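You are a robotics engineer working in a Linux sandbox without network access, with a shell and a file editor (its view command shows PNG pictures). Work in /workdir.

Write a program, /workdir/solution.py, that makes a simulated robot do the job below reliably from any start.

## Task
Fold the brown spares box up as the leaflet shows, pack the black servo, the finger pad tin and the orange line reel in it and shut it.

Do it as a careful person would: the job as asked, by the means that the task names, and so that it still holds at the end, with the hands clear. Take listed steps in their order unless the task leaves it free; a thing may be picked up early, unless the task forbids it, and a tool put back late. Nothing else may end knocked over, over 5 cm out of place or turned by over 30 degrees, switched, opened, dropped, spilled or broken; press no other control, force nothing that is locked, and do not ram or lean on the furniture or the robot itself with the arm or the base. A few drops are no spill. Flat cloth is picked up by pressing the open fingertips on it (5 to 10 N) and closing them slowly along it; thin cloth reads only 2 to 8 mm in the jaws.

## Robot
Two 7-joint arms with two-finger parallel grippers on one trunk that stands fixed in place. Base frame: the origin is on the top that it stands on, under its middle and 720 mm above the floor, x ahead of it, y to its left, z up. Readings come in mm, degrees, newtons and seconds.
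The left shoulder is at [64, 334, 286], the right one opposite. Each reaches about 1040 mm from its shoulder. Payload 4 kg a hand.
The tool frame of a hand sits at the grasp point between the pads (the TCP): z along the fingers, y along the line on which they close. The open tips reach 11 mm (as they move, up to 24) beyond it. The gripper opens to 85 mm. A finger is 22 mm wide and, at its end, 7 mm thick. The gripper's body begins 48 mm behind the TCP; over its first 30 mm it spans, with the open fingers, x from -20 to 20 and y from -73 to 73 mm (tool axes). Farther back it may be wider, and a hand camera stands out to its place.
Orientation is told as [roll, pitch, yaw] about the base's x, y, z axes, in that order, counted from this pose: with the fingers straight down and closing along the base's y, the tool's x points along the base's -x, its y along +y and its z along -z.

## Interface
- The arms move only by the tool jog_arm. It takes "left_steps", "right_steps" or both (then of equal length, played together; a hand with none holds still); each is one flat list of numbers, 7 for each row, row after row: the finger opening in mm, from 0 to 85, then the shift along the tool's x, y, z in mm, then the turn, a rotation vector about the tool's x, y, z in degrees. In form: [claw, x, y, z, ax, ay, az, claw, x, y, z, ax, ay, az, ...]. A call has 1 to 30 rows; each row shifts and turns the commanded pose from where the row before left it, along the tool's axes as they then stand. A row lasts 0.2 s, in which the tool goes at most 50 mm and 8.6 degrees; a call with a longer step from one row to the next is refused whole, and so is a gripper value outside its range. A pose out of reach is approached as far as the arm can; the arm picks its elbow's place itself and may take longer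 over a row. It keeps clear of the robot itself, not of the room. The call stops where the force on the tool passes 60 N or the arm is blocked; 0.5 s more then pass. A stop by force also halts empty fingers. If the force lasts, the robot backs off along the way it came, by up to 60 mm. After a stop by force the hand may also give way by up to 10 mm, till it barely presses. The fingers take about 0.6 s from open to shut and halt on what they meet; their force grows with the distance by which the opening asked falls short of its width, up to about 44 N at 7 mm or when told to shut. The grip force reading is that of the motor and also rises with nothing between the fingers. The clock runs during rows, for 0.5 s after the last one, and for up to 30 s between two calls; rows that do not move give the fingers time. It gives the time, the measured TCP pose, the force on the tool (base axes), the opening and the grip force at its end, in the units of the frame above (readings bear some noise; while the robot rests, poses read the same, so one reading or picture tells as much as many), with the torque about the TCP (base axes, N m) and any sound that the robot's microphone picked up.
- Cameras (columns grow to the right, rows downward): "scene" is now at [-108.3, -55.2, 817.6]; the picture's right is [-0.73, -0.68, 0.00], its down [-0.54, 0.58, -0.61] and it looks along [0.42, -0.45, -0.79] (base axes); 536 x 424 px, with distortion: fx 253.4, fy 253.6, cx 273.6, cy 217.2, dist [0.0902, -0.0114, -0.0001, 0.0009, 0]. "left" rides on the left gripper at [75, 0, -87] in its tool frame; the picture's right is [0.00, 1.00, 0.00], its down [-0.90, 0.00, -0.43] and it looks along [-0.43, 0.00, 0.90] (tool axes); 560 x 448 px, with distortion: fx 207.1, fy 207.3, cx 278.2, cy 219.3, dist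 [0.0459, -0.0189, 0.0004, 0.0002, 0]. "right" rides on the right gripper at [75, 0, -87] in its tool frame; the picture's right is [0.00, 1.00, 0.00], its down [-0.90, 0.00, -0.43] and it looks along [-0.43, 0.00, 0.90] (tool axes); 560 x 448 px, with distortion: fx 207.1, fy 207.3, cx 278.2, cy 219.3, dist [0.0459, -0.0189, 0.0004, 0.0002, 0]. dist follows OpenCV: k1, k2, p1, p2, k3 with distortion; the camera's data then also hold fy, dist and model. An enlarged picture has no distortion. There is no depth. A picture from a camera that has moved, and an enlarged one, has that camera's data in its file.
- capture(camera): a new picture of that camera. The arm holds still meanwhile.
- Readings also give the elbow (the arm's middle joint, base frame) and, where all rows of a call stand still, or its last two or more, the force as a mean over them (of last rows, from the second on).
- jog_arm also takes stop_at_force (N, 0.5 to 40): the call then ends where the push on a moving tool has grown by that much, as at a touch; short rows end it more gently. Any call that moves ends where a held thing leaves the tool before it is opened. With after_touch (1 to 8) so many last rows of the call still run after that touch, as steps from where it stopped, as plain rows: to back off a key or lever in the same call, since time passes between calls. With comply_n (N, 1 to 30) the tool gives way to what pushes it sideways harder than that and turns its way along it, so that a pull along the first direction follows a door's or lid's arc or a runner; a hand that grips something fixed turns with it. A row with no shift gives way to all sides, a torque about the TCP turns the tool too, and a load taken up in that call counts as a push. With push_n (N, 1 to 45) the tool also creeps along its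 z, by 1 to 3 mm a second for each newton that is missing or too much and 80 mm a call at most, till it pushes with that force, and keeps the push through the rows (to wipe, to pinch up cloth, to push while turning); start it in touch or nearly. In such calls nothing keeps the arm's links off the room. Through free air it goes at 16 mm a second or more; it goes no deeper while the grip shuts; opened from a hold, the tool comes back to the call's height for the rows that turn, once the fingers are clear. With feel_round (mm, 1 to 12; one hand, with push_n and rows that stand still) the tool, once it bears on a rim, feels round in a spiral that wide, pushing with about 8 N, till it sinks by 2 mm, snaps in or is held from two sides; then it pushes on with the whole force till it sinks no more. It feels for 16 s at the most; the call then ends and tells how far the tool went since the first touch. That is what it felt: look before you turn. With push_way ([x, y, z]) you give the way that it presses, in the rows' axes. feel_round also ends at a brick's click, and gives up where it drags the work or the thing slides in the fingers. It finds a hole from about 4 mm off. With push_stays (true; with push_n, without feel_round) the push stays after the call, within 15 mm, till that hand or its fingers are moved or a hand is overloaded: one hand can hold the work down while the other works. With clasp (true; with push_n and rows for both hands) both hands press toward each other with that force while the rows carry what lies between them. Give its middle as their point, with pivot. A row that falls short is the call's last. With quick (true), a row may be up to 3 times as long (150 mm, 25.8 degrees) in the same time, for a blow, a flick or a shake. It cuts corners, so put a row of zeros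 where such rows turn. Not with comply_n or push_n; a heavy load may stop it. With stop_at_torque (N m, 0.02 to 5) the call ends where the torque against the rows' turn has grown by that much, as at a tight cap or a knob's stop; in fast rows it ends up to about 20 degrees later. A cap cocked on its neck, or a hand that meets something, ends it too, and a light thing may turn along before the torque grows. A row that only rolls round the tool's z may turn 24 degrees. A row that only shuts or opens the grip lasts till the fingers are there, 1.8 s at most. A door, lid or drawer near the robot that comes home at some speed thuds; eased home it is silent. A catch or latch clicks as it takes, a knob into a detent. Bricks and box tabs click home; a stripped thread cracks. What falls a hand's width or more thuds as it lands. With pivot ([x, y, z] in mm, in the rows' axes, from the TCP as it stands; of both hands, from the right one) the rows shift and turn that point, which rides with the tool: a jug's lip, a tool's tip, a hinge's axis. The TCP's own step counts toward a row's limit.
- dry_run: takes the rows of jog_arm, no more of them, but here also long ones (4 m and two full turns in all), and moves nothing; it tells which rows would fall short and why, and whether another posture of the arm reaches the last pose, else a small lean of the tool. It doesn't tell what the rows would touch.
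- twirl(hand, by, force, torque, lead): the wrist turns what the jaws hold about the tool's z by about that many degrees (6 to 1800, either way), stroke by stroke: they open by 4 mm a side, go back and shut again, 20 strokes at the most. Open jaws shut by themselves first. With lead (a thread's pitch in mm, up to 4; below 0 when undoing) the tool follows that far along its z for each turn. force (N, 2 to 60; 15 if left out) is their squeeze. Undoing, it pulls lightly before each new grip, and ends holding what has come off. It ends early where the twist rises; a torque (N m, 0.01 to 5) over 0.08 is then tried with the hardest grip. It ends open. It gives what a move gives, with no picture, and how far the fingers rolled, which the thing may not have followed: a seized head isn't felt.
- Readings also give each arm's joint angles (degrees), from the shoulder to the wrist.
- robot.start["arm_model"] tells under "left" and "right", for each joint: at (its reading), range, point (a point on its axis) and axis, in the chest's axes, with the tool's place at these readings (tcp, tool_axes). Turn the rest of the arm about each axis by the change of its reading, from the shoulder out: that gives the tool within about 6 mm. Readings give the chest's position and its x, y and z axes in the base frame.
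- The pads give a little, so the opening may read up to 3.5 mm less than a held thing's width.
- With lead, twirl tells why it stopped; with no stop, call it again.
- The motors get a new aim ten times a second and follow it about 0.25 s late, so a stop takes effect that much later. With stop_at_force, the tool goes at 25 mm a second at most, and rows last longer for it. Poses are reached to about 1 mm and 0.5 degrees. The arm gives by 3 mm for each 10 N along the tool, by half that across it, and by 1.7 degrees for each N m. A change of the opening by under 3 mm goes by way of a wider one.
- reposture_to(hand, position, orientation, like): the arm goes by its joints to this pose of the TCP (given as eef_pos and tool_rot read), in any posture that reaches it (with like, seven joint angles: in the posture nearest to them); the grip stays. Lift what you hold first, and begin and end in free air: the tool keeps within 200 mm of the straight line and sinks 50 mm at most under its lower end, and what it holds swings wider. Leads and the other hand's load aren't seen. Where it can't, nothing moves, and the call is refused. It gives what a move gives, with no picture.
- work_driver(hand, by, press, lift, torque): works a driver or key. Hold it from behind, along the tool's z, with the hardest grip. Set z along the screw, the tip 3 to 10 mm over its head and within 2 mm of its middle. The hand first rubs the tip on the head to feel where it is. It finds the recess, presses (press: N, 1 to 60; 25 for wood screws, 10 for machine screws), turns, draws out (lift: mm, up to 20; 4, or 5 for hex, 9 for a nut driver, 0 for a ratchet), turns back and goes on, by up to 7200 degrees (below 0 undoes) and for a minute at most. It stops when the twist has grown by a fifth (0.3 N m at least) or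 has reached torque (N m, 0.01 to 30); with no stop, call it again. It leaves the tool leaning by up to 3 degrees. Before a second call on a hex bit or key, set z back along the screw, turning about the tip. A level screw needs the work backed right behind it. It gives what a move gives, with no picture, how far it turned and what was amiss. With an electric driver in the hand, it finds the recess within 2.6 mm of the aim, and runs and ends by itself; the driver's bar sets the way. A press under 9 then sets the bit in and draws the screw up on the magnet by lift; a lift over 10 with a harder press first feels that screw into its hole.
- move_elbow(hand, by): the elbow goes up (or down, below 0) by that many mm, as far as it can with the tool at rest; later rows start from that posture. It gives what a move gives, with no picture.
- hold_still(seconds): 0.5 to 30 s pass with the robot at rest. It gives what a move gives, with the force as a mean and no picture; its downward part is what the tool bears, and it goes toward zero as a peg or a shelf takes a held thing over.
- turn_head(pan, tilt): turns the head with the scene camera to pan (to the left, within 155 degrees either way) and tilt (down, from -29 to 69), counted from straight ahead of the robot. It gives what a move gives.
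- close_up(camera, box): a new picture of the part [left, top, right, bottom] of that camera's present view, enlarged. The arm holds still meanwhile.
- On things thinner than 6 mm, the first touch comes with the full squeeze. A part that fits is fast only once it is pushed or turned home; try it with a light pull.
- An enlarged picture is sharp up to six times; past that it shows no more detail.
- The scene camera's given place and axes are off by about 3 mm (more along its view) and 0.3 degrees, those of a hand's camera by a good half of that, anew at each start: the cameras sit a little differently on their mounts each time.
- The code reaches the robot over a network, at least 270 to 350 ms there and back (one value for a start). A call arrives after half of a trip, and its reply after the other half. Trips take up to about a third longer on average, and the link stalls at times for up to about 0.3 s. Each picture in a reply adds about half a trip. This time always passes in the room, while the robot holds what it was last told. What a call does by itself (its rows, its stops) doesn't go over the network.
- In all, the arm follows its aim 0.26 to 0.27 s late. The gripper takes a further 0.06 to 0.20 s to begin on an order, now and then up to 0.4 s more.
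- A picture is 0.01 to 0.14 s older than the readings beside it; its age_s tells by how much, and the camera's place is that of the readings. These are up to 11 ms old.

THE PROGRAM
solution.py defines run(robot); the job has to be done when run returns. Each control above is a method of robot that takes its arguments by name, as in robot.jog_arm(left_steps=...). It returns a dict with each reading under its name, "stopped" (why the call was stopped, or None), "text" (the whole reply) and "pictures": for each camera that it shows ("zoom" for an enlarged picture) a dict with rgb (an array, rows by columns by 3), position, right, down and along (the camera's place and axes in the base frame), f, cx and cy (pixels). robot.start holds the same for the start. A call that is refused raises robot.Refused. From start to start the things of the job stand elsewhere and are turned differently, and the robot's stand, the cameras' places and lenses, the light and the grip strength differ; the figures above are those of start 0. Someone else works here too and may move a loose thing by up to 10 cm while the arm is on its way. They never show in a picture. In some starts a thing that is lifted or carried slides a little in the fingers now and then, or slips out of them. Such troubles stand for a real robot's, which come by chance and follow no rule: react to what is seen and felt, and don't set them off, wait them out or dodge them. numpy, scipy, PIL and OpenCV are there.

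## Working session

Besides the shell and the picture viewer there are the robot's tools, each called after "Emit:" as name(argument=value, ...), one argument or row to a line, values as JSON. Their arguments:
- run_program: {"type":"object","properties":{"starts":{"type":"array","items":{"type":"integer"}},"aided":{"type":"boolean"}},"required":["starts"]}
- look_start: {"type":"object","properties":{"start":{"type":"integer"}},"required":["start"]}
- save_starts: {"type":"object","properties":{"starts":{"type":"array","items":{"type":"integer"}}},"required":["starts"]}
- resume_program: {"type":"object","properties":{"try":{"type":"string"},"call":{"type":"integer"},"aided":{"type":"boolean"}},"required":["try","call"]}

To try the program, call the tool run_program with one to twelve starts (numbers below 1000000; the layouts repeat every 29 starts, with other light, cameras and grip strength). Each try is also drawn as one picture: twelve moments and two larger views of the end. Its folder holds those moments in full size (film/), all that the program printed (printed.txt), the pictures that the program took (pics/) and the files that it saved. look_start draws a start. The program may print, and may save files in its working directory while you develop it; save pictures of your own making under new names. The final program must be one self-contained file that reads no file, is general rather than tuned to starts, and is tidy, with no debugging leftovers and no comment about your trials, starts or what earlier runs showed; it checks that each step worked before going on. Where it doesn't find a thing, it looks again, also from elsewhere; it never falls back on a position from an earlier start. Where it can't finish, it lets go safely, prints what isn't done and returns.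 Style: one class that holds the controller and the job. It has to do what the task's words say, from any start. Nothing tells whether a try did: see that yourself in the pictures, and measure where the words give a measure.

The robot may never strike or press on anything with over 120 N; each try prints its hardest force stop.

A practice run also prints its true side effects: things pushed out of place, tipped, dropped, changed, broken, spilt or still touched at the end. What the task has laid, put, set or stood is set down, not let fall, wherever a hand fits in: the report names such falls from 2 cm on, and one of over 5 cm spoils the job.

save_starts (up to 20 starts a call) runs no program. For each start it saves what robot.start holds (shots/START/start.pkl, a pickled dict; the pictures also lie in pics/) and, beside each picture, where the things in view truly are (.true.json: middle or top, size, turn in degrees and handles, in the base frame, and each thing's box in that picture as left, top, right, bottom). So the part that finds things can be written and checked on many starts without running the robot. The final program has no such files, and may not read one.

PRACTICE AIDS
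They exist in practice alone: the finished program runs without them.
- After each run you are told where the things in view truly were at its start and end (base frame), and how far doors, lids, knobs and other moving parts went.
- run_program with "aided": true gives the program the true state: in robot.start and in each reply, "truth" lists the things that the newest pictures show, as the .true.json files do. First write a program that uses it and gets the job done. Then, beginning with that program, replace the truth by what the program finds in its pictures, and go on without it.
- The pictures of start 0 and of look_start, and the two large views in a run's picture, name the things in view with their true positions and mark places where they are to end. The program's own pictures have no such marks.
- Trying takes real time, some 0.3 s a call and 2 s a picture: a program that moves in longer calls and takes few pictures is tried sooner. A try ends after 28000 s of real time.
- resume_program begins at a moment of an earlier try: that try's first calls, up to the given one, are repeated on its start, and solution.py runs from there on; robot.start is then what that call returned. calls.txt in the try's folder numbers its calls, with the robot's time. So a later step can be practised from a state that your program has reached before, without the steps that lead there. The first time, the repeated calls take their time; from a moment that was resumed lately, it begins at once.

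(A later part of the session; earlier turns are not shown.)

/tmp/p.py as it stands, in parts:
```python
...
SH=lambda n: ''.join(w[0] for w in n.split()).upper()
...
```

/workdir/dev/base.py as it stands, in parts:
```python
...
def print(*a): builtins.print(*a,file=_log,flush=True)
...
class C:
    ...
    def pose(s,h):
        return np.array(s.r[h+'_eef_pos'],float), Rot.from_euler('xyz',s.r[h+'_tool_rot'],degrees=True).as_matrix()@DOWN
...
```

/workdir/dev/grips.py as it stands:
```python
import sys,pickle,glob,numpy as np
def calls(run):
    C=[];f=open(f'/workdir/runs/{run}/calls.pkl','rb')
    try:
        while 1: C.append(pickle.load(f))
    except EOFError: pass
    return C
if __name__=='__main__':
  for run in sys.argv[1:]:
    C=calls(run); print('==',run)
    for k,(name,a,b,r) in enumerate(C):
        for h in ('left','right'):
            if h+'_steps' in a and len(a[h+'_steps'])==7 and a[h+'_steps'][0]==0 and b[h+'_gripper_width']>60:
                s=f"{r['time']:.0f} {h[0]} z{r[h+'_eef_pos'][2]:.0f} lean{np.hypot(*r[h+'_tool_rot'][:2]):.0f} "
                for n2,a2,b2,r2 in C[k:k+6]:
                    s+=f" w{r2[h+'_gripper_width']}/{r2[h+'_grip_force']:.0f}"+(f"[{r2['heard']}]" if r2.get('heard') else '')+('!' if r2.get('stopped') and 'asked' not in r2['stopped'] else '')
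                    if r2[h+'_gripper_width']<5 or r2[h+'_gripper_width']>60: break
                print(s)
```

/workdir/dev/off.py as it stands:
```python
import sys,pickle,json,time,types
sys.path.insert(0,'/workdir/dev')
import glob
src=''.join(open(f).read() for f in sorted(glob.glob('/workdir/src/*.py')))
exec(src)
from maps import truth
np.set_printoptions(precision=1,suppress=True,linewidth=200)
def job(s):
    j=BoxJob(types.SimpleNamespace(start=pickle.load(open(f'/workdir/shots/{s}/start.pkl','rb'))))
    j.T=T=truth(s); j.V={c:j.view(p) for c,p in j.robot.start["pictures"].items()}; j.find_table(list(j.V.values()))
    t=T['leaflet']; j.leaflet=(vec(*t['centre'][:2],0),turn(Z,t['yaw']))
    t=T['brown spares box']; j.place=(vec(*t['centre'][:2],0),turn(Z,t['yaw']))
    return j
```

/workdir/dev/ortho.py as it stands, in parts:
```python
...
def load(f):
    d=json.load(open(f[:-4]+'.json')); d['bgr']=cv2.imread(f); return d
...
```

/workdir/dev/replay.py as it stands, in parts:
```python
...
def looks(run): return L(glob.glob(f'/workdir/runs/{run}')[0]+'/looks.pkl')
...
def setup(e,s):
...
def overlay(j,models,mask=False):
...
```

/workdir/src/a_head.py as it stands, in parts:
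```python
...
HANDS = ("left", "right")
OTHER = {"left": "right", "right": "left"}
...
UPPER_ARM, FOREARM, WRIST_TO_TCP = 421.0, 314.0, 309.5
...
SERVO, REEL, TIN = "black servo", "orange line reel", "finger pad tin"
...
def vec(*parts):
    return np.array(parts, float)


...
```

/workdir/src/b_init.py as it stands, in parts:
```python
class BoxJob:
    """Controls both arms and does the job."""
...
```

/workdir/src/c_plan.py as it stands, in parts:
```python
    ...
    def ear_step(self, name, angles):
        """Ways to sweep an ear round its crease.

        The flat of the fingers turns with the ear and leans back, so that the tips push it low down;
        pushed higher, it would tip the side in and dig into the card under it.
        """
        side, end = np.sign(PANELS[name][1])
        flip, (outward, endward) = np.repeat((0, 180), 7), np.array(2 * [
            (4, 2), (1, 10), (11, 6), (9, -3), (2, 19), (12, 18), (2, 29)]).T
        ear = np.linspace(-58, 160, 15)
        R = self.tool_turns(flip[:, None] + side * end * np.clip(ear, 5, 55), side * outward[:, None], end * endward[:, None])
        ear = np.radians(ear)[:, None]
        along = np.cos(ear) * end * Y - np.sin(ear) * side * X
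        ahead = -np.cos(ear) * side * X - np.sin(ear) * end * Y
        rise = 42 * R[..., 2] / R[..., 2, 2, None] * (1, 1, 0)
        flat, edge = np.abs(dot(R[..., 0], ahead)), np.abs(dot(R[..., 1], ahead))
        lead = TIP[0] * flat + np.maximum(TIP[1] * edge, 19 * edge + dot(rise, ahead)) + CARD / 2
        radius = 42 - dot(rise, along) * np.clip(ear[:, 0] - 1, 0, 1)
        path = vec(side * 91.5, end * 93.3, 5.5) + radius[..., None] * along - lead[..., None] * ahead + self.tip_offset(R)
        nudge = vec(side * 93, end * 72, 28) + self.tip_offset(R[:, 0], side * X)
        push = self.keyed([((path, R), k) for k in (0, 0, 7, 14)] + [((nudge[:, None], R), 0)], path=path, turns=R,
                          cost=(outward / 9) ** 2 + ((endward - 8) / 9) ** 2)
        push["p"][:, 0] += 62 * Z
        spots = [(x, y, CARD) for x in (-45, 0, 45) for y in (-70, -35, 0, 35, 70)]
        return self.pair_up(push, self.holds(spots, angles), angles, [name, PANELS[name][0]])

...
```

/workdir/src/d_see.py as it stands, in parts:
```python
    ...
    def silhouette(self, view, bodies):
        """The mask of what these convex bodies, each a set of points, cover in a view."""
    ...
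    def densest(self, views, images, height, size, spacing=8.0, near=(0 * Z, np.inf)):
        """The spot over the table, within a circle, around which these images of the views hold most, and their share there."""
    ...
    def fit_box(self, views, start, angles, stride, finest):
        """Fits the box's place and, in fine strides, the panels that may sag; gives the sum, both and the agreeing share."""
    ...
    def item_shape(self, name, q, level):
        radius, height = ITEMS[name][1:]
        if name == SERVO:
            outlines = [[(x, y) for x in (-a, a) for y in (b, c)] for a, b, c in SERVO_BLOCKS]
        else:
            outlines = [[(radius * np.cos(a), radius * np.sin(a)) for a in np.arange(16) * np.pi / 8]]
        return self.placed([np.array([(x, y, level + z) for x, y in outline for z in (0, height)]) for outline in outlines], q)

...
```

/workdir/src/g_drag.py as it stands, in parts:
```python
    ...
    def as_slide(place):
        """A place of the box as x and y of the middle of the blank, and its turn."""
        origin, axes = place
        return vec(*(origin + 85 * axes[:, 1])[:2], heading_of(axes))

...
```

```bash
cd /workdir; cat > /tmp/a.py <<'E'
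import sys,os,collections; sys.path.insert(0,'/workdir/dev')
from replay import *
from grips import calls
keys=collections.Counter()
for d in sorted(glob.glob('runs/0[456]*')):
    if not os.path.exists(d+'/calls.pkl'): continue
    run=os.path.basename(d); s=int(run.split('start')[1])%29
    j=BoxJob(types.SimpleNamespace(start=pickle.load(open(f'/workdir/shots/{s}/start.pkl','rb'))))
    for name,a,b,r in calls(run):
        for k in r:
            if not k.startswith(('left_','right_','chest','head','time','text','stopped')): keys[k]+=1
            if 'out of reach' in k:
                seg={}
                for h in HANDS:
                    j.reply=r; p,R=j.pose(h); e=vec(*r[h+'_elbow']); w=p-WRIST_TO_TCP*R[:,2]; sh=j.shoulder[h]
                    seg[h]=dict(base=np.linspace(sh*(1,1,0),sh,12),upper=np.linspace(sh,e,20),fore=np.linspace(e,w,16),wrist=np.linspace(w,p-150*R[:,2],8))
                h=k.split()[0]
                best=min((np.linalg.norm(seg[h][m][:,None]-seg[OTHER[h]][o],axis=-1).min(),m,o) for m in seg[h] for o in seg[h])
                print(run,r['time'],h,r[k][:90],round(best[0]),best[1:],np.round(r[h+'_joint angles']).astype(int))
print(keys)
E
python /tmp/a.py | cut -c1-230
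```

```text
041_start17 594.5 left row 29 (row 29: the arm would meet the other arm; short by 8.0 mm and 2.0 degrees) 111 ('fore', 'fore') [ 46  51 -11  54  17  98  20]
046_start0 146.3 left row 1 220 ('fore', 'upper') [  71   62   18   49  -17   46 -133]
046_start0 273.8 right row 1 195 ('upper', 'fore') [-17  45 -20  85  12  62  50]
046_start0 328.4 left row 1 342 ('wrist', 'upper') [ 46  52 -14  72 -13  45  68]
046_start0 333.5 right row 1 308 ('wrist', 'wrist') [ -15   30   21  115  -22   43 -112]
046_start0 391.3 left row 1 130 ('fore', 'upper') [  79   59   17   55  -14   46 -125]
046_start17 39.1 right row 1 186 ('wrist', 'base') [100  38  24  97 -19  49 -69]
046_start17 133.5 left row 1 156 ('upper', 'fore') [ 28  42 -15  98  23  66 106]
046_start17 164.7 right row 1 186 ('fore', 'upper') [ 78  36 -18 105  17  41  91]
046_start17 208.3 right row 1 170 ('fore', 'upper') [108  35  26 111  13  25 -82]
046_start17 236.5 right row 1 229 ('fore', 'upper') [ 63  31 -16 113  20  34  61]
046_start17 295.9 left row 1 486 ('fore', 'fore') [ 36  24  28 131 -15  48 -69]
046_start17 306.1 left row 1 143 ('fore', 'upper') [ 66  42 -18  89  -4  53 102]
046_start17 361.8 left row 1 310 ('wrist', 'wrist') [ 27  28  24 129 -55  45  14]
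046_start17 473.7 left row 1 327 ('wrist', 'wrist') [ 34  28  21 120 -25  44 -53]
046_start17 661.7 left row 1 269 ('wrist', 'upper') [ 60  34 -11 105  20  35 108]
046_start17 847.9 right row 1 281 ('wrist', 'wrist') [ 34  26  31 110 -17  49  18]
046_start17 894.8 left row 1 164 ('fore', 'fore') [  70   52   25   67  -21   66 -115]
046_start22 34.6 right row 6 (row 6: joint 6, 7 at its end (1 is at the shoulder); short by 4.0 mm and 2.0 degree 366 ('wrist', 'wrist') [ -45   66 -117   82   67  117  176]
046_start22 36.4 right row 1 (row 1: joint 6, 7 at its end (1 is at the shoulder); short by 16.0 mm and 7.0 degre 364 ('fore', 'wrist') [ -45   66 -116   82   67  117  175]
046_start22 70.9 right row 1 (row 1: joint 6, 7 at its end (1 is at the shoulder); short by 16.0 mm and 7.0 degre 364 ('fore', 'wrist') [ -45   66 -117   82   67  117  176]
046_start22 72.6 right row 1 (row 1: joint 6, 7 at its end (1 is at the shoulder); short by 16.0 mm and 7.0 degre 363 ('fore', 'wrist') [ -46   66 -117   83   67  117  176]
046_start22 101.2 right row 1 (row 1: joint 6, 7 at its end (1 is at the shoulder); short by 16.0 mm and 7.0 degre 363 ('fore', 'wrist') [ -46   66 -117   83   67  117  176]
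046_start22 103.1 right row 1 (row 1: joint 6, 7 at its end (1 is at the shoulder); short by 16.0 mm and 7.0 degre 366 ('wrist', 'wrist') [ -46   67 -117   84   68  117  176]
046_start22 132.8 right row 1 (row 1: joint 6, 7 at its end (1 is at the shoulder); short by 15.0 mm and 7.0 degre 366 ('wrist', 'wrist') [ -46   67 -117   84   68  117  176]
046_start22 134.6 right row 1 (row 1: joint 6, 7 at its end (1 is at the shoulder); short by 16.0 mm and 7.0 degre 366 ('wrist', 'wrist') [ -46   67 -118   84   68  117  175]
047_start0 180.6 right row 1 359 ('upper', 'wrist') [  0  33 -16 109   7  48  55]
047_start0 325.4 left row 1 124 ('wrist', 'upper') [ 83  50  14  68   2  56 -65]
047_start0 733.5 right row 1 368 ('base', 'wrist') [-38  26  30 109 -17  49 -53]
047_start1 44.5 left row 1 173 ('wrist', 'base') [ 82  45  16  82 -32  56 -80]
047_start1 81.8 right row 1 660 ('base', 'base') [-13  31 -21 114  20  41  39]
047_start1 86.1 right row 1 660 ('base', 'base') [-21  36 -10 100  28  37 112]
047_start1 152.4 left row 1 367 ('wrist', 'base') [ 48  29 -23 120  20  34  71]
047_start1 179.4 left row 1 181 ('wrist', 'upper') [ 76  39 -14 102  47  35 129]
047_start1 249.0 left row 1 203 ('fore', 'upper') [ 93  36  18 105   3  35 -98]
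047_start1 281.2 left row 1 205 ('wrist', 'wrist') [ 31  37 -14 100  -6  44 121]
047_start1 289.0 right row 1 271 ('wrist', 'wrist') [  29   24   27  134  -37   42 -135]
047_start1 321.5 left row 1 185 ('fore', 'upper') [106  37  23 102  -7  49 -93]
047_start1 356.9 right row 1 178 ('upper', 'fore') [  8  26 -25 120  17  38  65]
047_start1 632.6 left row 1 319 ('fore', 'upper') [ 47  39 -14  98  12  33  76]
047_start10 46.8 right row 1 386 ('upper', 'wrist') [-25  36  21 100 -17  47 -59]
047_start10 96.9 left row 1 251 ('wrist', 'upper') [  72   52   20   69  -14   50 -110]
047_start10 198.8 right row 1 174 ('upper', 'fore') [-26  30  24 117 -14  46 -59]
047_start15 5.7 right row 1 309 ('fore', 'fore') [-19  20 -27  78   9  85 125]
047_start15 208.4 left row 1 275 ('fore', 'upper') [  65   53   14   69  -24   37 -108]
047_start15 281.6 right row 1 173 ('upper', 'fore') [-13  41  21  92 -16  60 -69]
047_start21 49.5 left row 1 242 ('fore', 'upper') [ 64  36 -12  99  10  46  80]
047_start21 66.4 left row 1 466 ('fore', 'wrist') [ 17  20  20 113   2  70 -44]
047_start21 72.1 left row 1 608 ('upper', 'wrist') [-29  29  15 112 -11  39 -98]
047_start21 132.1 left row 1 235 ('fore', 'wrist') [ 46  44 -15  83  13  55 -65]
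047_start21 258.0 left row 1 199 ('fore', 'upper') [ 78  32 -17 115  44  30 -85]
047_start21 291.3 left row 1 159 ('fore', 'fore') [ 78  31 -17 114  25  23   0]
047_start21 296.0 left row 1 158 ('fore', 'upper') [ 86  37 -14 102  13  43  72]
047_start21 361.5 left row 1 152 ('fore', 'upper') [ 104   37   15  104   14   44 -102]
047_start21 423.6 left row 1 229 ('fore', 'upper') [ 63  44 -13  89  39  50  74]
047_start21 492.0 right row 1 151 ('upper', 'fore') [-11  43 -17  89  14  51 132]
047_start21 570.3 left row 1 309 ('fore', 'wrist') [ 59  35  22 109 -18  52 -79]
047_start21 575.7 right row 1 209 ('fore', 'fore') [ 69  29 -18 124  30  46 122]
047_start21 655.1 left row 4 (row 4: the arm would meet the other arm; short by 44.0 mm and 5.0 degrees) 116 ('fore', 'fore') [121  18  51 113 -15  59  72]
047_start21 694.7 left row 1 135 ('fore', 'fore') [105  14  45 136 -17  60  24]
047_start21 702.5 left row 1 337 ('upper', 'fore') [ 5 15 38 93 -9 76 80]
047_start21 745.6 left row 1 304 ('base', 'wrist') [-22  31  25 111 -19  42  89]
047_start21 857.3 left row 1 325 ('fore', 'upper') [ 51  26 -23 123  32  39 -60]
047_start21 861.1 right row 1 303 ('upper', 'fore') [ 29  30  27 118 -25  39 -21]
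047_start21 920.0 right row 1 577 ('upper', 'wrist') [ 10  37  23 107 -25  73 -51]
047_start22 5.7 right row 1 231 ('fore', 'fore') [-25  21 -36  78  12  85 124]
047_start22 70.4 left row 1 299 ('fore', 'upper') [  71   52   19   70  -12   50 -116]
047_start22 79.2 right row 1 263 ('upper', 'fore') [ -19   30   22  121  -21   52 -105]
047_start22 149.9 right row 1 146 ('upper', 'fore') [ -6  35 -16 105   6  50  48]
047_start22 183.7 right row 1 169 ('upper', 'fore') [-18  30  26 117 -15  46 -58]
047_start22 291.2 left row 1 164 ('wrist', 'upper') [ 68  50 -12  76  45  44 101]
047_start22 632.2 right row 1 369 ('base', 'wrist') [-43  34  27  95 -18  56 -54]
047_start3 4.7 left row 1 446 ('fore', 'fore') [  22   20   44   80  -14   86 -104]
047_start3 69.3 left row 1 208 ('fore', 'wrist') [ 45  46 -17  81  24  68  31]
047_start3 90.1 left row 1 660 ('base', 'base') [-21  42  17  87 -33  50 -95]
047_start3 118.6 left row 1 430 ('fore', 'upper') [ 46  25 -18 133  10  43 -12]
047_start3 131.5 right row 1 135 ('fore', 'fore') [ 52  51 -13  72  14  70 105]
047_start3 170.5 left row 1 437 ('wrist', 'wrist') [  8  28 -22 131 -20  34  -2]
047_start3 237.3 left row 1 203 ('upper', 'wrist') [ 28  33 -18 109   9  51  49]
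047_start3 243.2 left row 1 218 ('upper', 'wrist') [ 15  29 -19 118  12  44 142]
047_start3 253.7 right row 1 176 ('fore', 'upper') [  96   38   14   99    2   55 -139]
047_start3 290.4 left row 1 132 ('fore', 'upper') [ 90  43  22  86 -18  54 -63]
047_start3 498.8 right row 1 356 ('wrist', 'wrist') [ 26  29 -14 110  10  42  93]
047_start9 5.1 right row 1 396 ('fore', 'fore') [  18   14   41   86   -9   83 -114]
047_start9 152.5 left row 1 443 ('fore', 'upper') [ 37  35 -10 106  16  51 118]
047_start9 194.0 right row 1 172 ('fore', 'upper') [ 84  38 -15 100  14  44  77]
047_start9 269.7 left row 1 185 ('wrist', 'wrist') [ 37  26  22 124 -14  43 -14]
047_start9 277.7 right row 1 228 ('fore', 'fore') [ 79  30  19 114 -24  38 -38]
047_start9 560.0 right row 1 366 ('fore', 'upper') [  70   33   21  107  -16   52 -119]
047_start9 568.2 right row 1 256 ('fore', 'upper') [ 63  32 -16 105  12  45  15]
047_start9 760.1 left row 1 157 ('fore', 'fore') [ 63  59 -15  52  -2  70  90]
061_start13 4.8 right row 1 374 ('fore', 'fore') [-21  15 -35  85   9  83 115]
061_start15 5.5 right row 1 308 ('fore', 'fore') [-19  20 -27  78   9  85 125]
061_start22 5.6 right row 1 231 ('wrist', 'wrist') [-25  21 -36  78  12  85 125]
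061_start26 5.5 right row 1 186 ('fore', 'fore') [-18  20 -25  78   8  85 112]
061_start3 4.5 left row 1 447 ('fore', 'fore') [  22   20   43   80  -14   86 -104]
061_start9 4.9 right row 1 393 ('fore', 'fore') [  20   14   43   86  -10   83 -114]
062_start0 156.5 right row 1 99 ('upper', 'fore') [  7  32  -5 109   0  49  63]
062_start0 194.2 right row 1 160 ('upper', 'fore') [-24  32  21 110 -22  53 -37]
062_start0 277.8 left row 1 125 ('wrist', 'upper') [ 85  50  17  68   0  56 -64]
062_start0 411.5 right row 1 198 ('upper', 'fore') [   1   36   12   92   -2   55 -105]
062_start0 415.7 left row 1 241 ('fore', 'upper') [  78   41   22   95  -13   36 -118]
062_start0 486.6 right row 1 178 ('base', 'wrist') [-35  29 -19 130 -21  38  10]
062_start0 623.4 left row 1 155 ('wrist', 'upper') [88 28 -4 93 21 44 71]
062_start13 4.8 right row 1 374 ('fore', 'fore') [-22  15 -37  85   9  83 115]
062_start13 54.6 left row 1 118 ('wrist', 'base') [ 86  44  -9  82   8  55 104]
062_start13 66.6 left row 1 213 ('fore', 'upper') [ 97  34  24  99 -17  56 -46]
062_start13 71.7 left row 1 145 ('wrist', 'base') [ 102   38   19   98  -30   37 -134]
062_start13 315.9 left row 1 184 ('wrist', 'wrist') [ 11  29 -18 118  10  44 139]
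062_start13 323.4 right row 1 253 ('wrist', 'upper') [116  19  38 110  -1  45 -49]
062_start13 328.4 right row 1 203 ('fore', 'upper') [  96   36   17  104    3   50 -127]
062_start13 361.9 left row 9 (row 9: the arm would meet the other arm; short by 15.0 mm and 2.0 degrees) 131 ('fore', 'upper') [ 81  61   9  44  -8  76 -12]
062_start13 398.1 left row 1 (row 1: the arm would meet the other arm; short by 13.0 mm and 2.0 degrees) 127 ('fore', 'upper') [ 84  62  19  43 -16  77 -12]
062_start13 410.1 left row 1 273 ('fore', 'wrist') [ 74  24  28 106   7  52   5]
062_start15 5.6 right row 1 308 ('fore', 'fore') [-19  20 -26  78   9  85 125]
062_start22 5.5 right row 1 230 ('fore', 'fore') [-25  21 -36  78  12  85 124]
062_start22 72.1 left row 1 288 ('wrist', 'upper') [  69   52   16   70  -10   49 -118]
062_start22 80.8 right row 1 267 ('upper', 'fore') [ -20   30   21  121  -21   52 -106]
062_start22 153.8 right row 1 146 ('upper', 'fore') [ -8  36 -18 105   8  50  46]
062_start22 186.6 right row 1 168 ('upper', 'fore') [-20  30  23 116 -13  46 -60]
062_start22 288.4 left row 1 370 ('wrist', 'base') [ 48  18 -29 123  13  42  56]
062_start22 598.4 right row 1 207 ('upper', 'fore') [-12  26  26 136 -12  45 -71]
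062_start25 40.2 right row 1 553 ('base', 'upper') [-143   33   22  137  -26   57    8]
062_start25 123.9 right row 1 414 ('wrist', 'wrist') [-41  23 -26 137 -27  47  36]
062_start25 129.1 right row 1 308 ('fore', 'wrist') [ -2  18 -28 140 -44  53  97]
062_start25 137.7 right row 1 464 ('upper', 'upper') [124  27 -20 134  34  46  52]
062_start25 144.5 left row 1 236 ('fore', 'upper') [ 80  41  14  93 -13  48 -60]
062_start25 194.8 right row 1 634 ('upper', 'fore') [ -9  16  33 125 -13  42 -55]
062_start25 270.6 left row 1 215 ('wrist', 'wrist') [ 39  22 -24 136  25  30  93]
062_start25 435.6 left row 1 270 ('upper', 'wrist') [ -4  28  23 136 -26  50 -78]
062_start25 446.1 right row 1 297 ('wrist', 'wrist') [ 53  36 -14 103   6  39 108]
062_start25 503.3 right row 1 595 ('fore', 'upper') [ 33  24  26 137 -17  41 -74]
062_start25 655.9 right row 1 558 ('base', 'wrist') [-52  25  32 138 -14  49  17]
062_start25 679.0 left row 1 334 ('wrist', 'base') [ 53  36 -12  95   9  49  13]
062_start25 900.6 right row 1 651 ('upper', 'fore') [-16  25  27 110 -15  48 -55]
062_start26 5.4 right row 1 186 ('fore', 'fore') [-17  19 -24  78   8  84 112]
062_start26 169.3 left row 1 306 ('fore', 'upper') [  68   48   11   76   -6   44 -113]
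062_start26 173.7 right row 1 295 ('upper', 'fore') [-38  30  26 114 -25  54 -54]
062_start26 179.3 right row 1 293 ('upper', 'fore') [ -36   29   23  133  -35   51 -127]
062_start26 250.8 right row 1 130 ('upper', 'fore') [-11  37 -17 101   6  52  44]
062_start26 259.4 left row 1 156 ('fore', 'upper') [ 62  60 -18  53   6  63  53]
062_start26 291.6 right row 1 177 ('upper', 'fore') [-20  30  28 118 -18  47 -61]
062_start26 634.4 left row 1 171 ('fore', 'upper') [ 76  39 -10  97  10  44 121]
062_start26 753.3 right row 1 367 ('base', 'wrist') [-42  25  25 110 -14  48 -56]
062_start3 4.7 left row 1 446 ('fore', 'fore') [  23   20   44   80  -14   86 -104]
062_start3 88.2 left row 1 660 ('base', 'base') [-20  43  19  87 -34  50 -95]
062_start3 116.0 left row 1 438 ('fore', 'upper') [ 45  25 -18 133   9  43 -12]
062_start3 172.0 left row 1 432 ('wrist', 'wrist') [ 13  27 -17 131 -24  35   1]
062_start3 179.9 right row 1 189 ('wrist', 'base') [ 86  39 -14  97  14  46  65]
062_start3 240.5 left row 1 203 ('upper', 'fore') [ 32  32 -13 108   6  51  51]
062_start3 245.7 left row 1 218 ('upper', 'wrist') [ 22  28 -11 118   7  44 147]
062_start3 252.9 right row 1 188 ('fore', 'upper') [ 99  36  18 103  -1  47 -60]
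062_start3 257.8 right row 1 172 ('fore', 'upper') [  98   38   16  100    0   55 -138]
062_start3 297.2 left row 1 122 ('fore', 'upper') [ 90  43  21  86 -18  55 -64]
062_start3 362.7 left row 1 280 ('fore', 'upper') [ 80  35  22 104 -22  45 -49]
062_start3 501.6 right row 1 152 ('fore', 'upper') [ 85  42 -18  92  16  50  30]
062_start3 676.6 left row 1 443 ('base', 'wrist') [-20  30  24 113 -17  41  53]
062_start3 737.2 left row 1 584 ('wrist', 'wrist') [ -6  26 -14 106 -54  64  36]
062_start3 773.3 left row 1 214 ('fore', 'wrist') [ 53  50 -14  69  28  62  85]
062_start3 904.1 right row 1 524 ('upper', 'wrist') [  1  34  19 106 -24  67 -40]
062_start9 5.0 right row 1 390 ('fore', 'fore') [  21   14   45   86  -10   83 -113]
062_start9 140.8 left row 1 142 ('upper', 'fore') [ 34  36 -16 106  20  52 114]
062_start9 172.0 right row 1 178 ('fore', 'upper') [ 85  37 -14 101  13  43  78]
062_start9 252.8 right row 1 226 ('fore', 'fore') [ 84  31  27 116 -30  39 -33]
062_start9 526.8 left row 1 123 ('fore', 'upper') [ 69  40 -19  95  -2  42  68]
062_start9 602.3 left row 1 660 ('base', 'base') [ -7  36  22 101 -17  47 -83]
062_start9 648.7 right row 1 660 ('base', 'base') [-12  42 -14  91  11  49 128]
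062_start9 658.9 left row 1 305 ('fore', 'upper') [ 48  40 -17  96  24  35  57]
Counter({"right joints allow a turn about the tool's z of": 2641, "left joints allow a turn about the tool's z of": 2309, 'stops so far': 418, 'left hand out of reach, approached as far as the arm can': 84, 'right hand out of reac
```

```bash
cd /workdir; python - <<'E'
import re
p='src/c_plan.py'; s=open(p).read()
s=s.replace("(4, 2), (1, 10), (11, 6), (9, -3), (2, 19), (12, 18), (2, 29)]).T","(5, 7), (1, 10), (11, 6), (11, 12), (2, 19), (12, 20), (2, 29)]).T")
open(p,'w').write(s)
E
cat /tmp/p.py; cat /tmp/allfake.sh; cat > /tmp/a.py <<'E'
import sys; sys.path.insert(0,'/workdir/dev')
from replay import *
ims=[]
for run,s,n in (('062_start26',26,219),('062_start3',3,344)):
    e=[e for e in looks(run) if e[0]==n][0]; j=setup(e,s); q=j.as_slide(j.place)
    G=j.guesses+([{**j.guesses[0],'back wall':0,'lid':25}] if s==3 else [])
    fits=[j.fit_box(j.views,q,g,4,.5) for g in G]
    for f in fits: print(run,round(f[0]),f[1],round(f[3],3),{SH(k):round(v) for k,v in f[2].items() if k in('lid flap','lid','back wall')})
    ims.append(overlay(j,[(j.as_slide(j.tp),j.true,(0,255,0))],True))
cv2.imwrite('/tmp/a.png',np.vstack(ims))
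E
python /tmp/a.py
```

```text
import sys,time; sys.path.insert(0,'/workdir/dev')
import os; os.environ['OMP_NUM_THREADS']='1'; os.environ['OPENBLAS_NUM_THREADS']='1'
from off import *
SH=lambda n: ''.join(w[0] for w in n.split()).upper()
for s in eval(sys.argv[1]):
    j=job(s); t=time.time(); out=f"{s}: {j.as_slide(j.place).round().astype(int).tolist()}"
    q,done=j.as_slide(j.place),[]
    plan=j.plan_work(q,[],12000); pickle.dump(plan,open(f'/tmp/plan{s}.pkl','wb'))
    for path,names in plan or []:
        q=path[-1]; least=min(j.score_at(n,q,done+names[:k]) for k,n in enumerate(names)); done+=names
        for k,n in enumerate(names):
            if n in('front wall','right side','left side'):
                st=j.step_for(n,done[:len(done)-len(names)+k]); pl=j.from_slide(q); _,h,a,b=j.rate_step(st,pl,0.0); o='left' if h=='right' else 'right'
                out+=f" r{np.linalg.norm((pl[0]+pl[1]@st['hold']['p'][b,0]-j.shoulder[o])[:2]):.0f}"
        out+=f" > {q.round().astype(int).tolist()}{','.join(map(SH,names))}({least:.0f})"
    print(out.replace(', ',','),'' if plan else 'FAIL',f"{time.time()-t:.0f}s",flush=True)
cd /workdir
SOL=/tmp/sol_fake.py python dev/fake.py "$1" > /tmp/f1.txt 2>&1 &
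SOL=/tmp/sol_fake.py python dev/fake.py "$2" > /tmp/f2.txt 2>&1
wait; cat /tmp/f1.txt /tmp/f2.txt | cut -c1-200
062_start26 111520 [ 392.  -365.    64.9] 0.984 {'LF': 62}
062_start26 111167 [ 392.  -365.    64.9] 0.981 {'LF': 31}
062_start26 111672 [ 391.  -364.    64.7] 0.986 {'LF': -3}
062_start3 68743 [ 340.  -133.9   56.2] 0.974 {'LF': 58, 'BW': 20, 'lid': 6}
062_start3 69810 [ 340.  -132.9   55.8] 0.982 {'LF': 58, 'BW': 12, 'lid': 9}
062_start3 69509 [ 340.  -133.4   55.8] 0.982 {'LF': 58, 'BW': 11, 'lid': 9}
062_start3 70458 [ 340.5 -132.9   55.6] 0.99 {'LF': 57, 'BW': 0, 'lid': 25}
```

View /tmp/a.png

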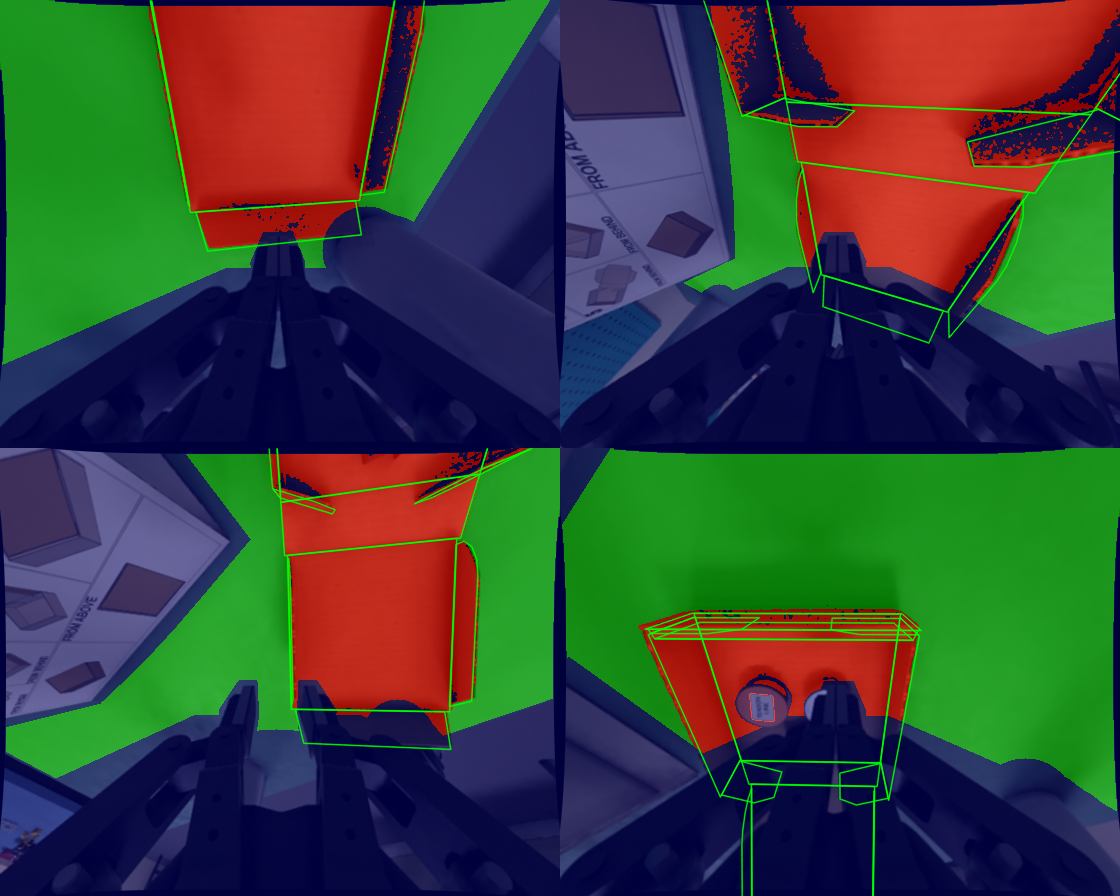

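```bash
cd /workdir; (python /tmp/p.py "[0,1,2,3,4,5,6,7,8,9,10,11,12,13,14,15,16,17,18,19,20,21,22,23,24,25,26,27,28]" > /tmp/plans.txt 2>&1 &) ; cat > /tmp/a.py <<'E'
import sys; sys.path.insert(0,'/workdir/dev')
from replay import *
ims=[]
for run,s,n in (('062_start3',3,302),('062_start3',3,315)):
    e=[e for e in looks(run) if e[0]==n][0]; j=setup(e,s); v=j.views[0]; p=j.pics[0]
    im=overlay(j,[]); m=cv2.resize((v['orange']*255).astype(np.uint8),(560,448)); ims.append(np.hstack([im,np.dstack([m]*3)]))
    print(j.densest([v],[v['orange']],19,45,4.),j.densest([v],[v['orange']],19,45,4.,(j.items[REEL][0],30)))
cv2.imwrite('/tmp/a.png',np.vstack(ims))
E
python /tmp/a.py
```

```text
(array([ 516., -150.,    0.]), np.float32(0.63903004)) (array([ 420., -162.,    0.]), np.float32(0.49565953))
(array([384., -66.,   0.]), np.float32(0.50136524)) (array([ 448., -154.,    0.]), np.float32(0.48022276))
```

View /tmp/a.png

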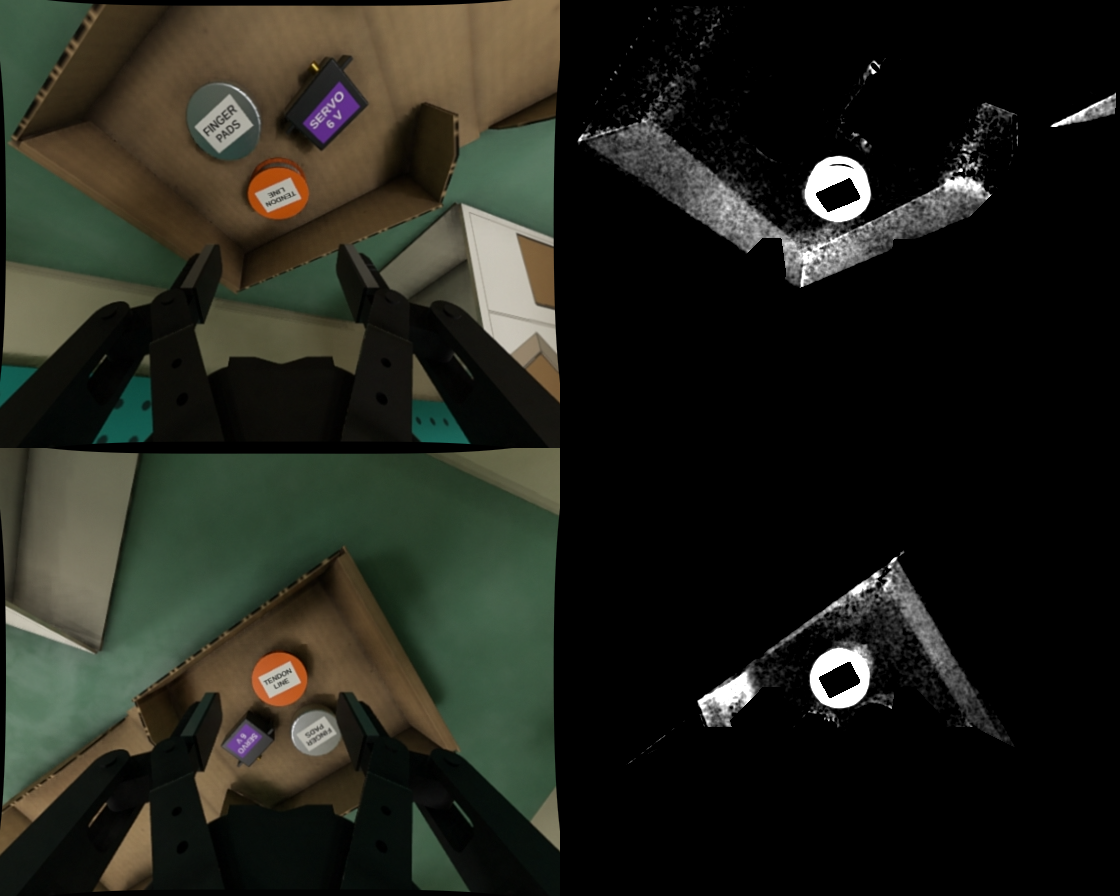

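```bash
cd /workdir; cat > /tmp/a.py <<'E'
import sys,os; sys.path.insert(0,'/workdir/dev')
from replay import *
def ab(p):
    lens = np.array([(p["f"], 0, p["cx"]), (0, p.get("fy", p["f"]), p["cy"]), (0, 0, 1)])
    rgb = cv2.GaussianBlur(p["rgb"].astype(np.float32), (0, 0), .7) + 4
    rgb = np.maximum(cv2.undistort(rgb, lens, vec(*p.get("dist", (0,) * 5))),4)
    a, b = np.log(rgb[..., 1] / rgb[..., 0]), np.log(rgb[..., 1] / rgb[..., 2])
    green = (a > .18) & (a < .55) & (b > .1) & (rgb[..., 1] > 45)
    a0, b0, g0 = [np.median(c[green]) for c in (a, b, rgb[..., 1])] if green.sum() > 2000 else (.33, .25, 100)
    return a - a0, b - b0, rgb.max(-1) / g0
for d in sorted(glob.glob('runs/0[46][27]*')):
    if not os.path.exists(d+'/looks.pkl'): continue
    run=os.path.basename(d); s=int(run.split('start')[1]); R=[];W=[]
    E=looks(run)
    for e in [e for e in E if e[1]=='item'][-4:]+[e for e in E if e[1]=='box'][-12::4]:
        j=setup(e,s)
        for p,v in zip(j.pics,j.views):
            a,b,l=ab(p); t=j.T.get(REEL)
            if not t: continue
            m=j.silhouette(v,j.item_shape(REEL,vec(*t['centre'][:2],0),0))>0; near=cv2.dilate(m.astype(np.uint8),np.ones((25,25)))>0
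            o=v['orange']>.5
            if (m&o).sum()>150: R.append(np.c_[a,b,l].reshape(*a.shape[:1],3,-1).transpose(0,2,1)[m&o])
            W.append(np.stack([a,b,l],-1)[o&~near])
    if R:
        R=np.concatenate(R);W=np.concatenate(W); pc=lambda x,q: np.percentile(x,q).round(2).tolist() if len(x) else None
        print(run,'reel a',pc(R[:,0],[30,70]),'l',pc(R[:,2],[10,50]),'| other',len(W),'a',pc(W[:,0],[2,50]),'l',pc(W[:,2],[50,98]))
E
python /tmp/a.py
```

```text
047_start0 reel a [-1.02, -0.88] l [0.97, 1.94] | other 3983 a [-0.68, -0.62] l [0.29, 0.76]
047_start1 reel a [-1.07, -0.85] l [0.96, 1.62] | other 1230 a [-0.68, -0.63] l [0.36, 0.6]
047_start10 reel a [-1.05, -0.89] l [1.39, 2.03] | other 6617 a [-0.69, -0.63] l [0.41, 0.61]
047_start15 reel a [-0.9, -0.79] l [0.73, 1.98] | other 2067 a [-0.69, -0.63] l [0.24, 0.71]
047_start21 reel a [-1.07, -0.84] l [0.73, 1.94] | other 12890 a [-0.69, -0.63] l [0.66, 1.04]
047_start22 reel a [-1.01, -0.91] l [1.08, 2.12] | other 1636 a [-0.7, -0.63] l [0.5, 0.7]
047_start3 reel a [-1.08, -0.97] l [1.06, 1.65] | other 2307 a [-0.67, -0.62] l [0.44, 0.59]
047_start9 reel a [-1.04, -0.91] l [1.21, 1.79] | other 2896 a [-0.71, -0.63] l [0.26, 0.51]
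062_start0 reel a [-1.01, -0.82] l [0.54, 1.84] | other 2600 a [-0.73, -0.63] l [0.28, 0.56]
062_start13 reel a [-0.94, -0.85] l [1.28, 1.92] | other 52 a [-0.73, -0.64] l [0.37, 0.83]
062_start15 reel a [-1.15, -1.04] l [0.65, 1.3] | other 0 a None l None
062_start22 reel a [-1.05, -0.93] l [0.88, 1.55] | other 2830 a [-0.69, -0.62] l [0.34, 0.59]
062_start25 reel a [-1.04, -0.84] l [0.69, 1.94] | other 3655 a [-0.71, -0.63] l [0.48, 0.8]
062_start26 reel a [-0.99, -0.9] l [1.73, 2.04] | other 2292 a [-0.73, -0.63] l [0.27, 0.64]
062_start3 reel a [-1.08, -0.98] l [0.97, 2.22] | other 15058 a [-0.75, -0.62] l [0.56, 1.42]
062_start9 reel a [-1.04, -0.94] l [1.25, 1.74] | other 8652 a [-0.68, -0.63] l [0.52, 0.78]
```

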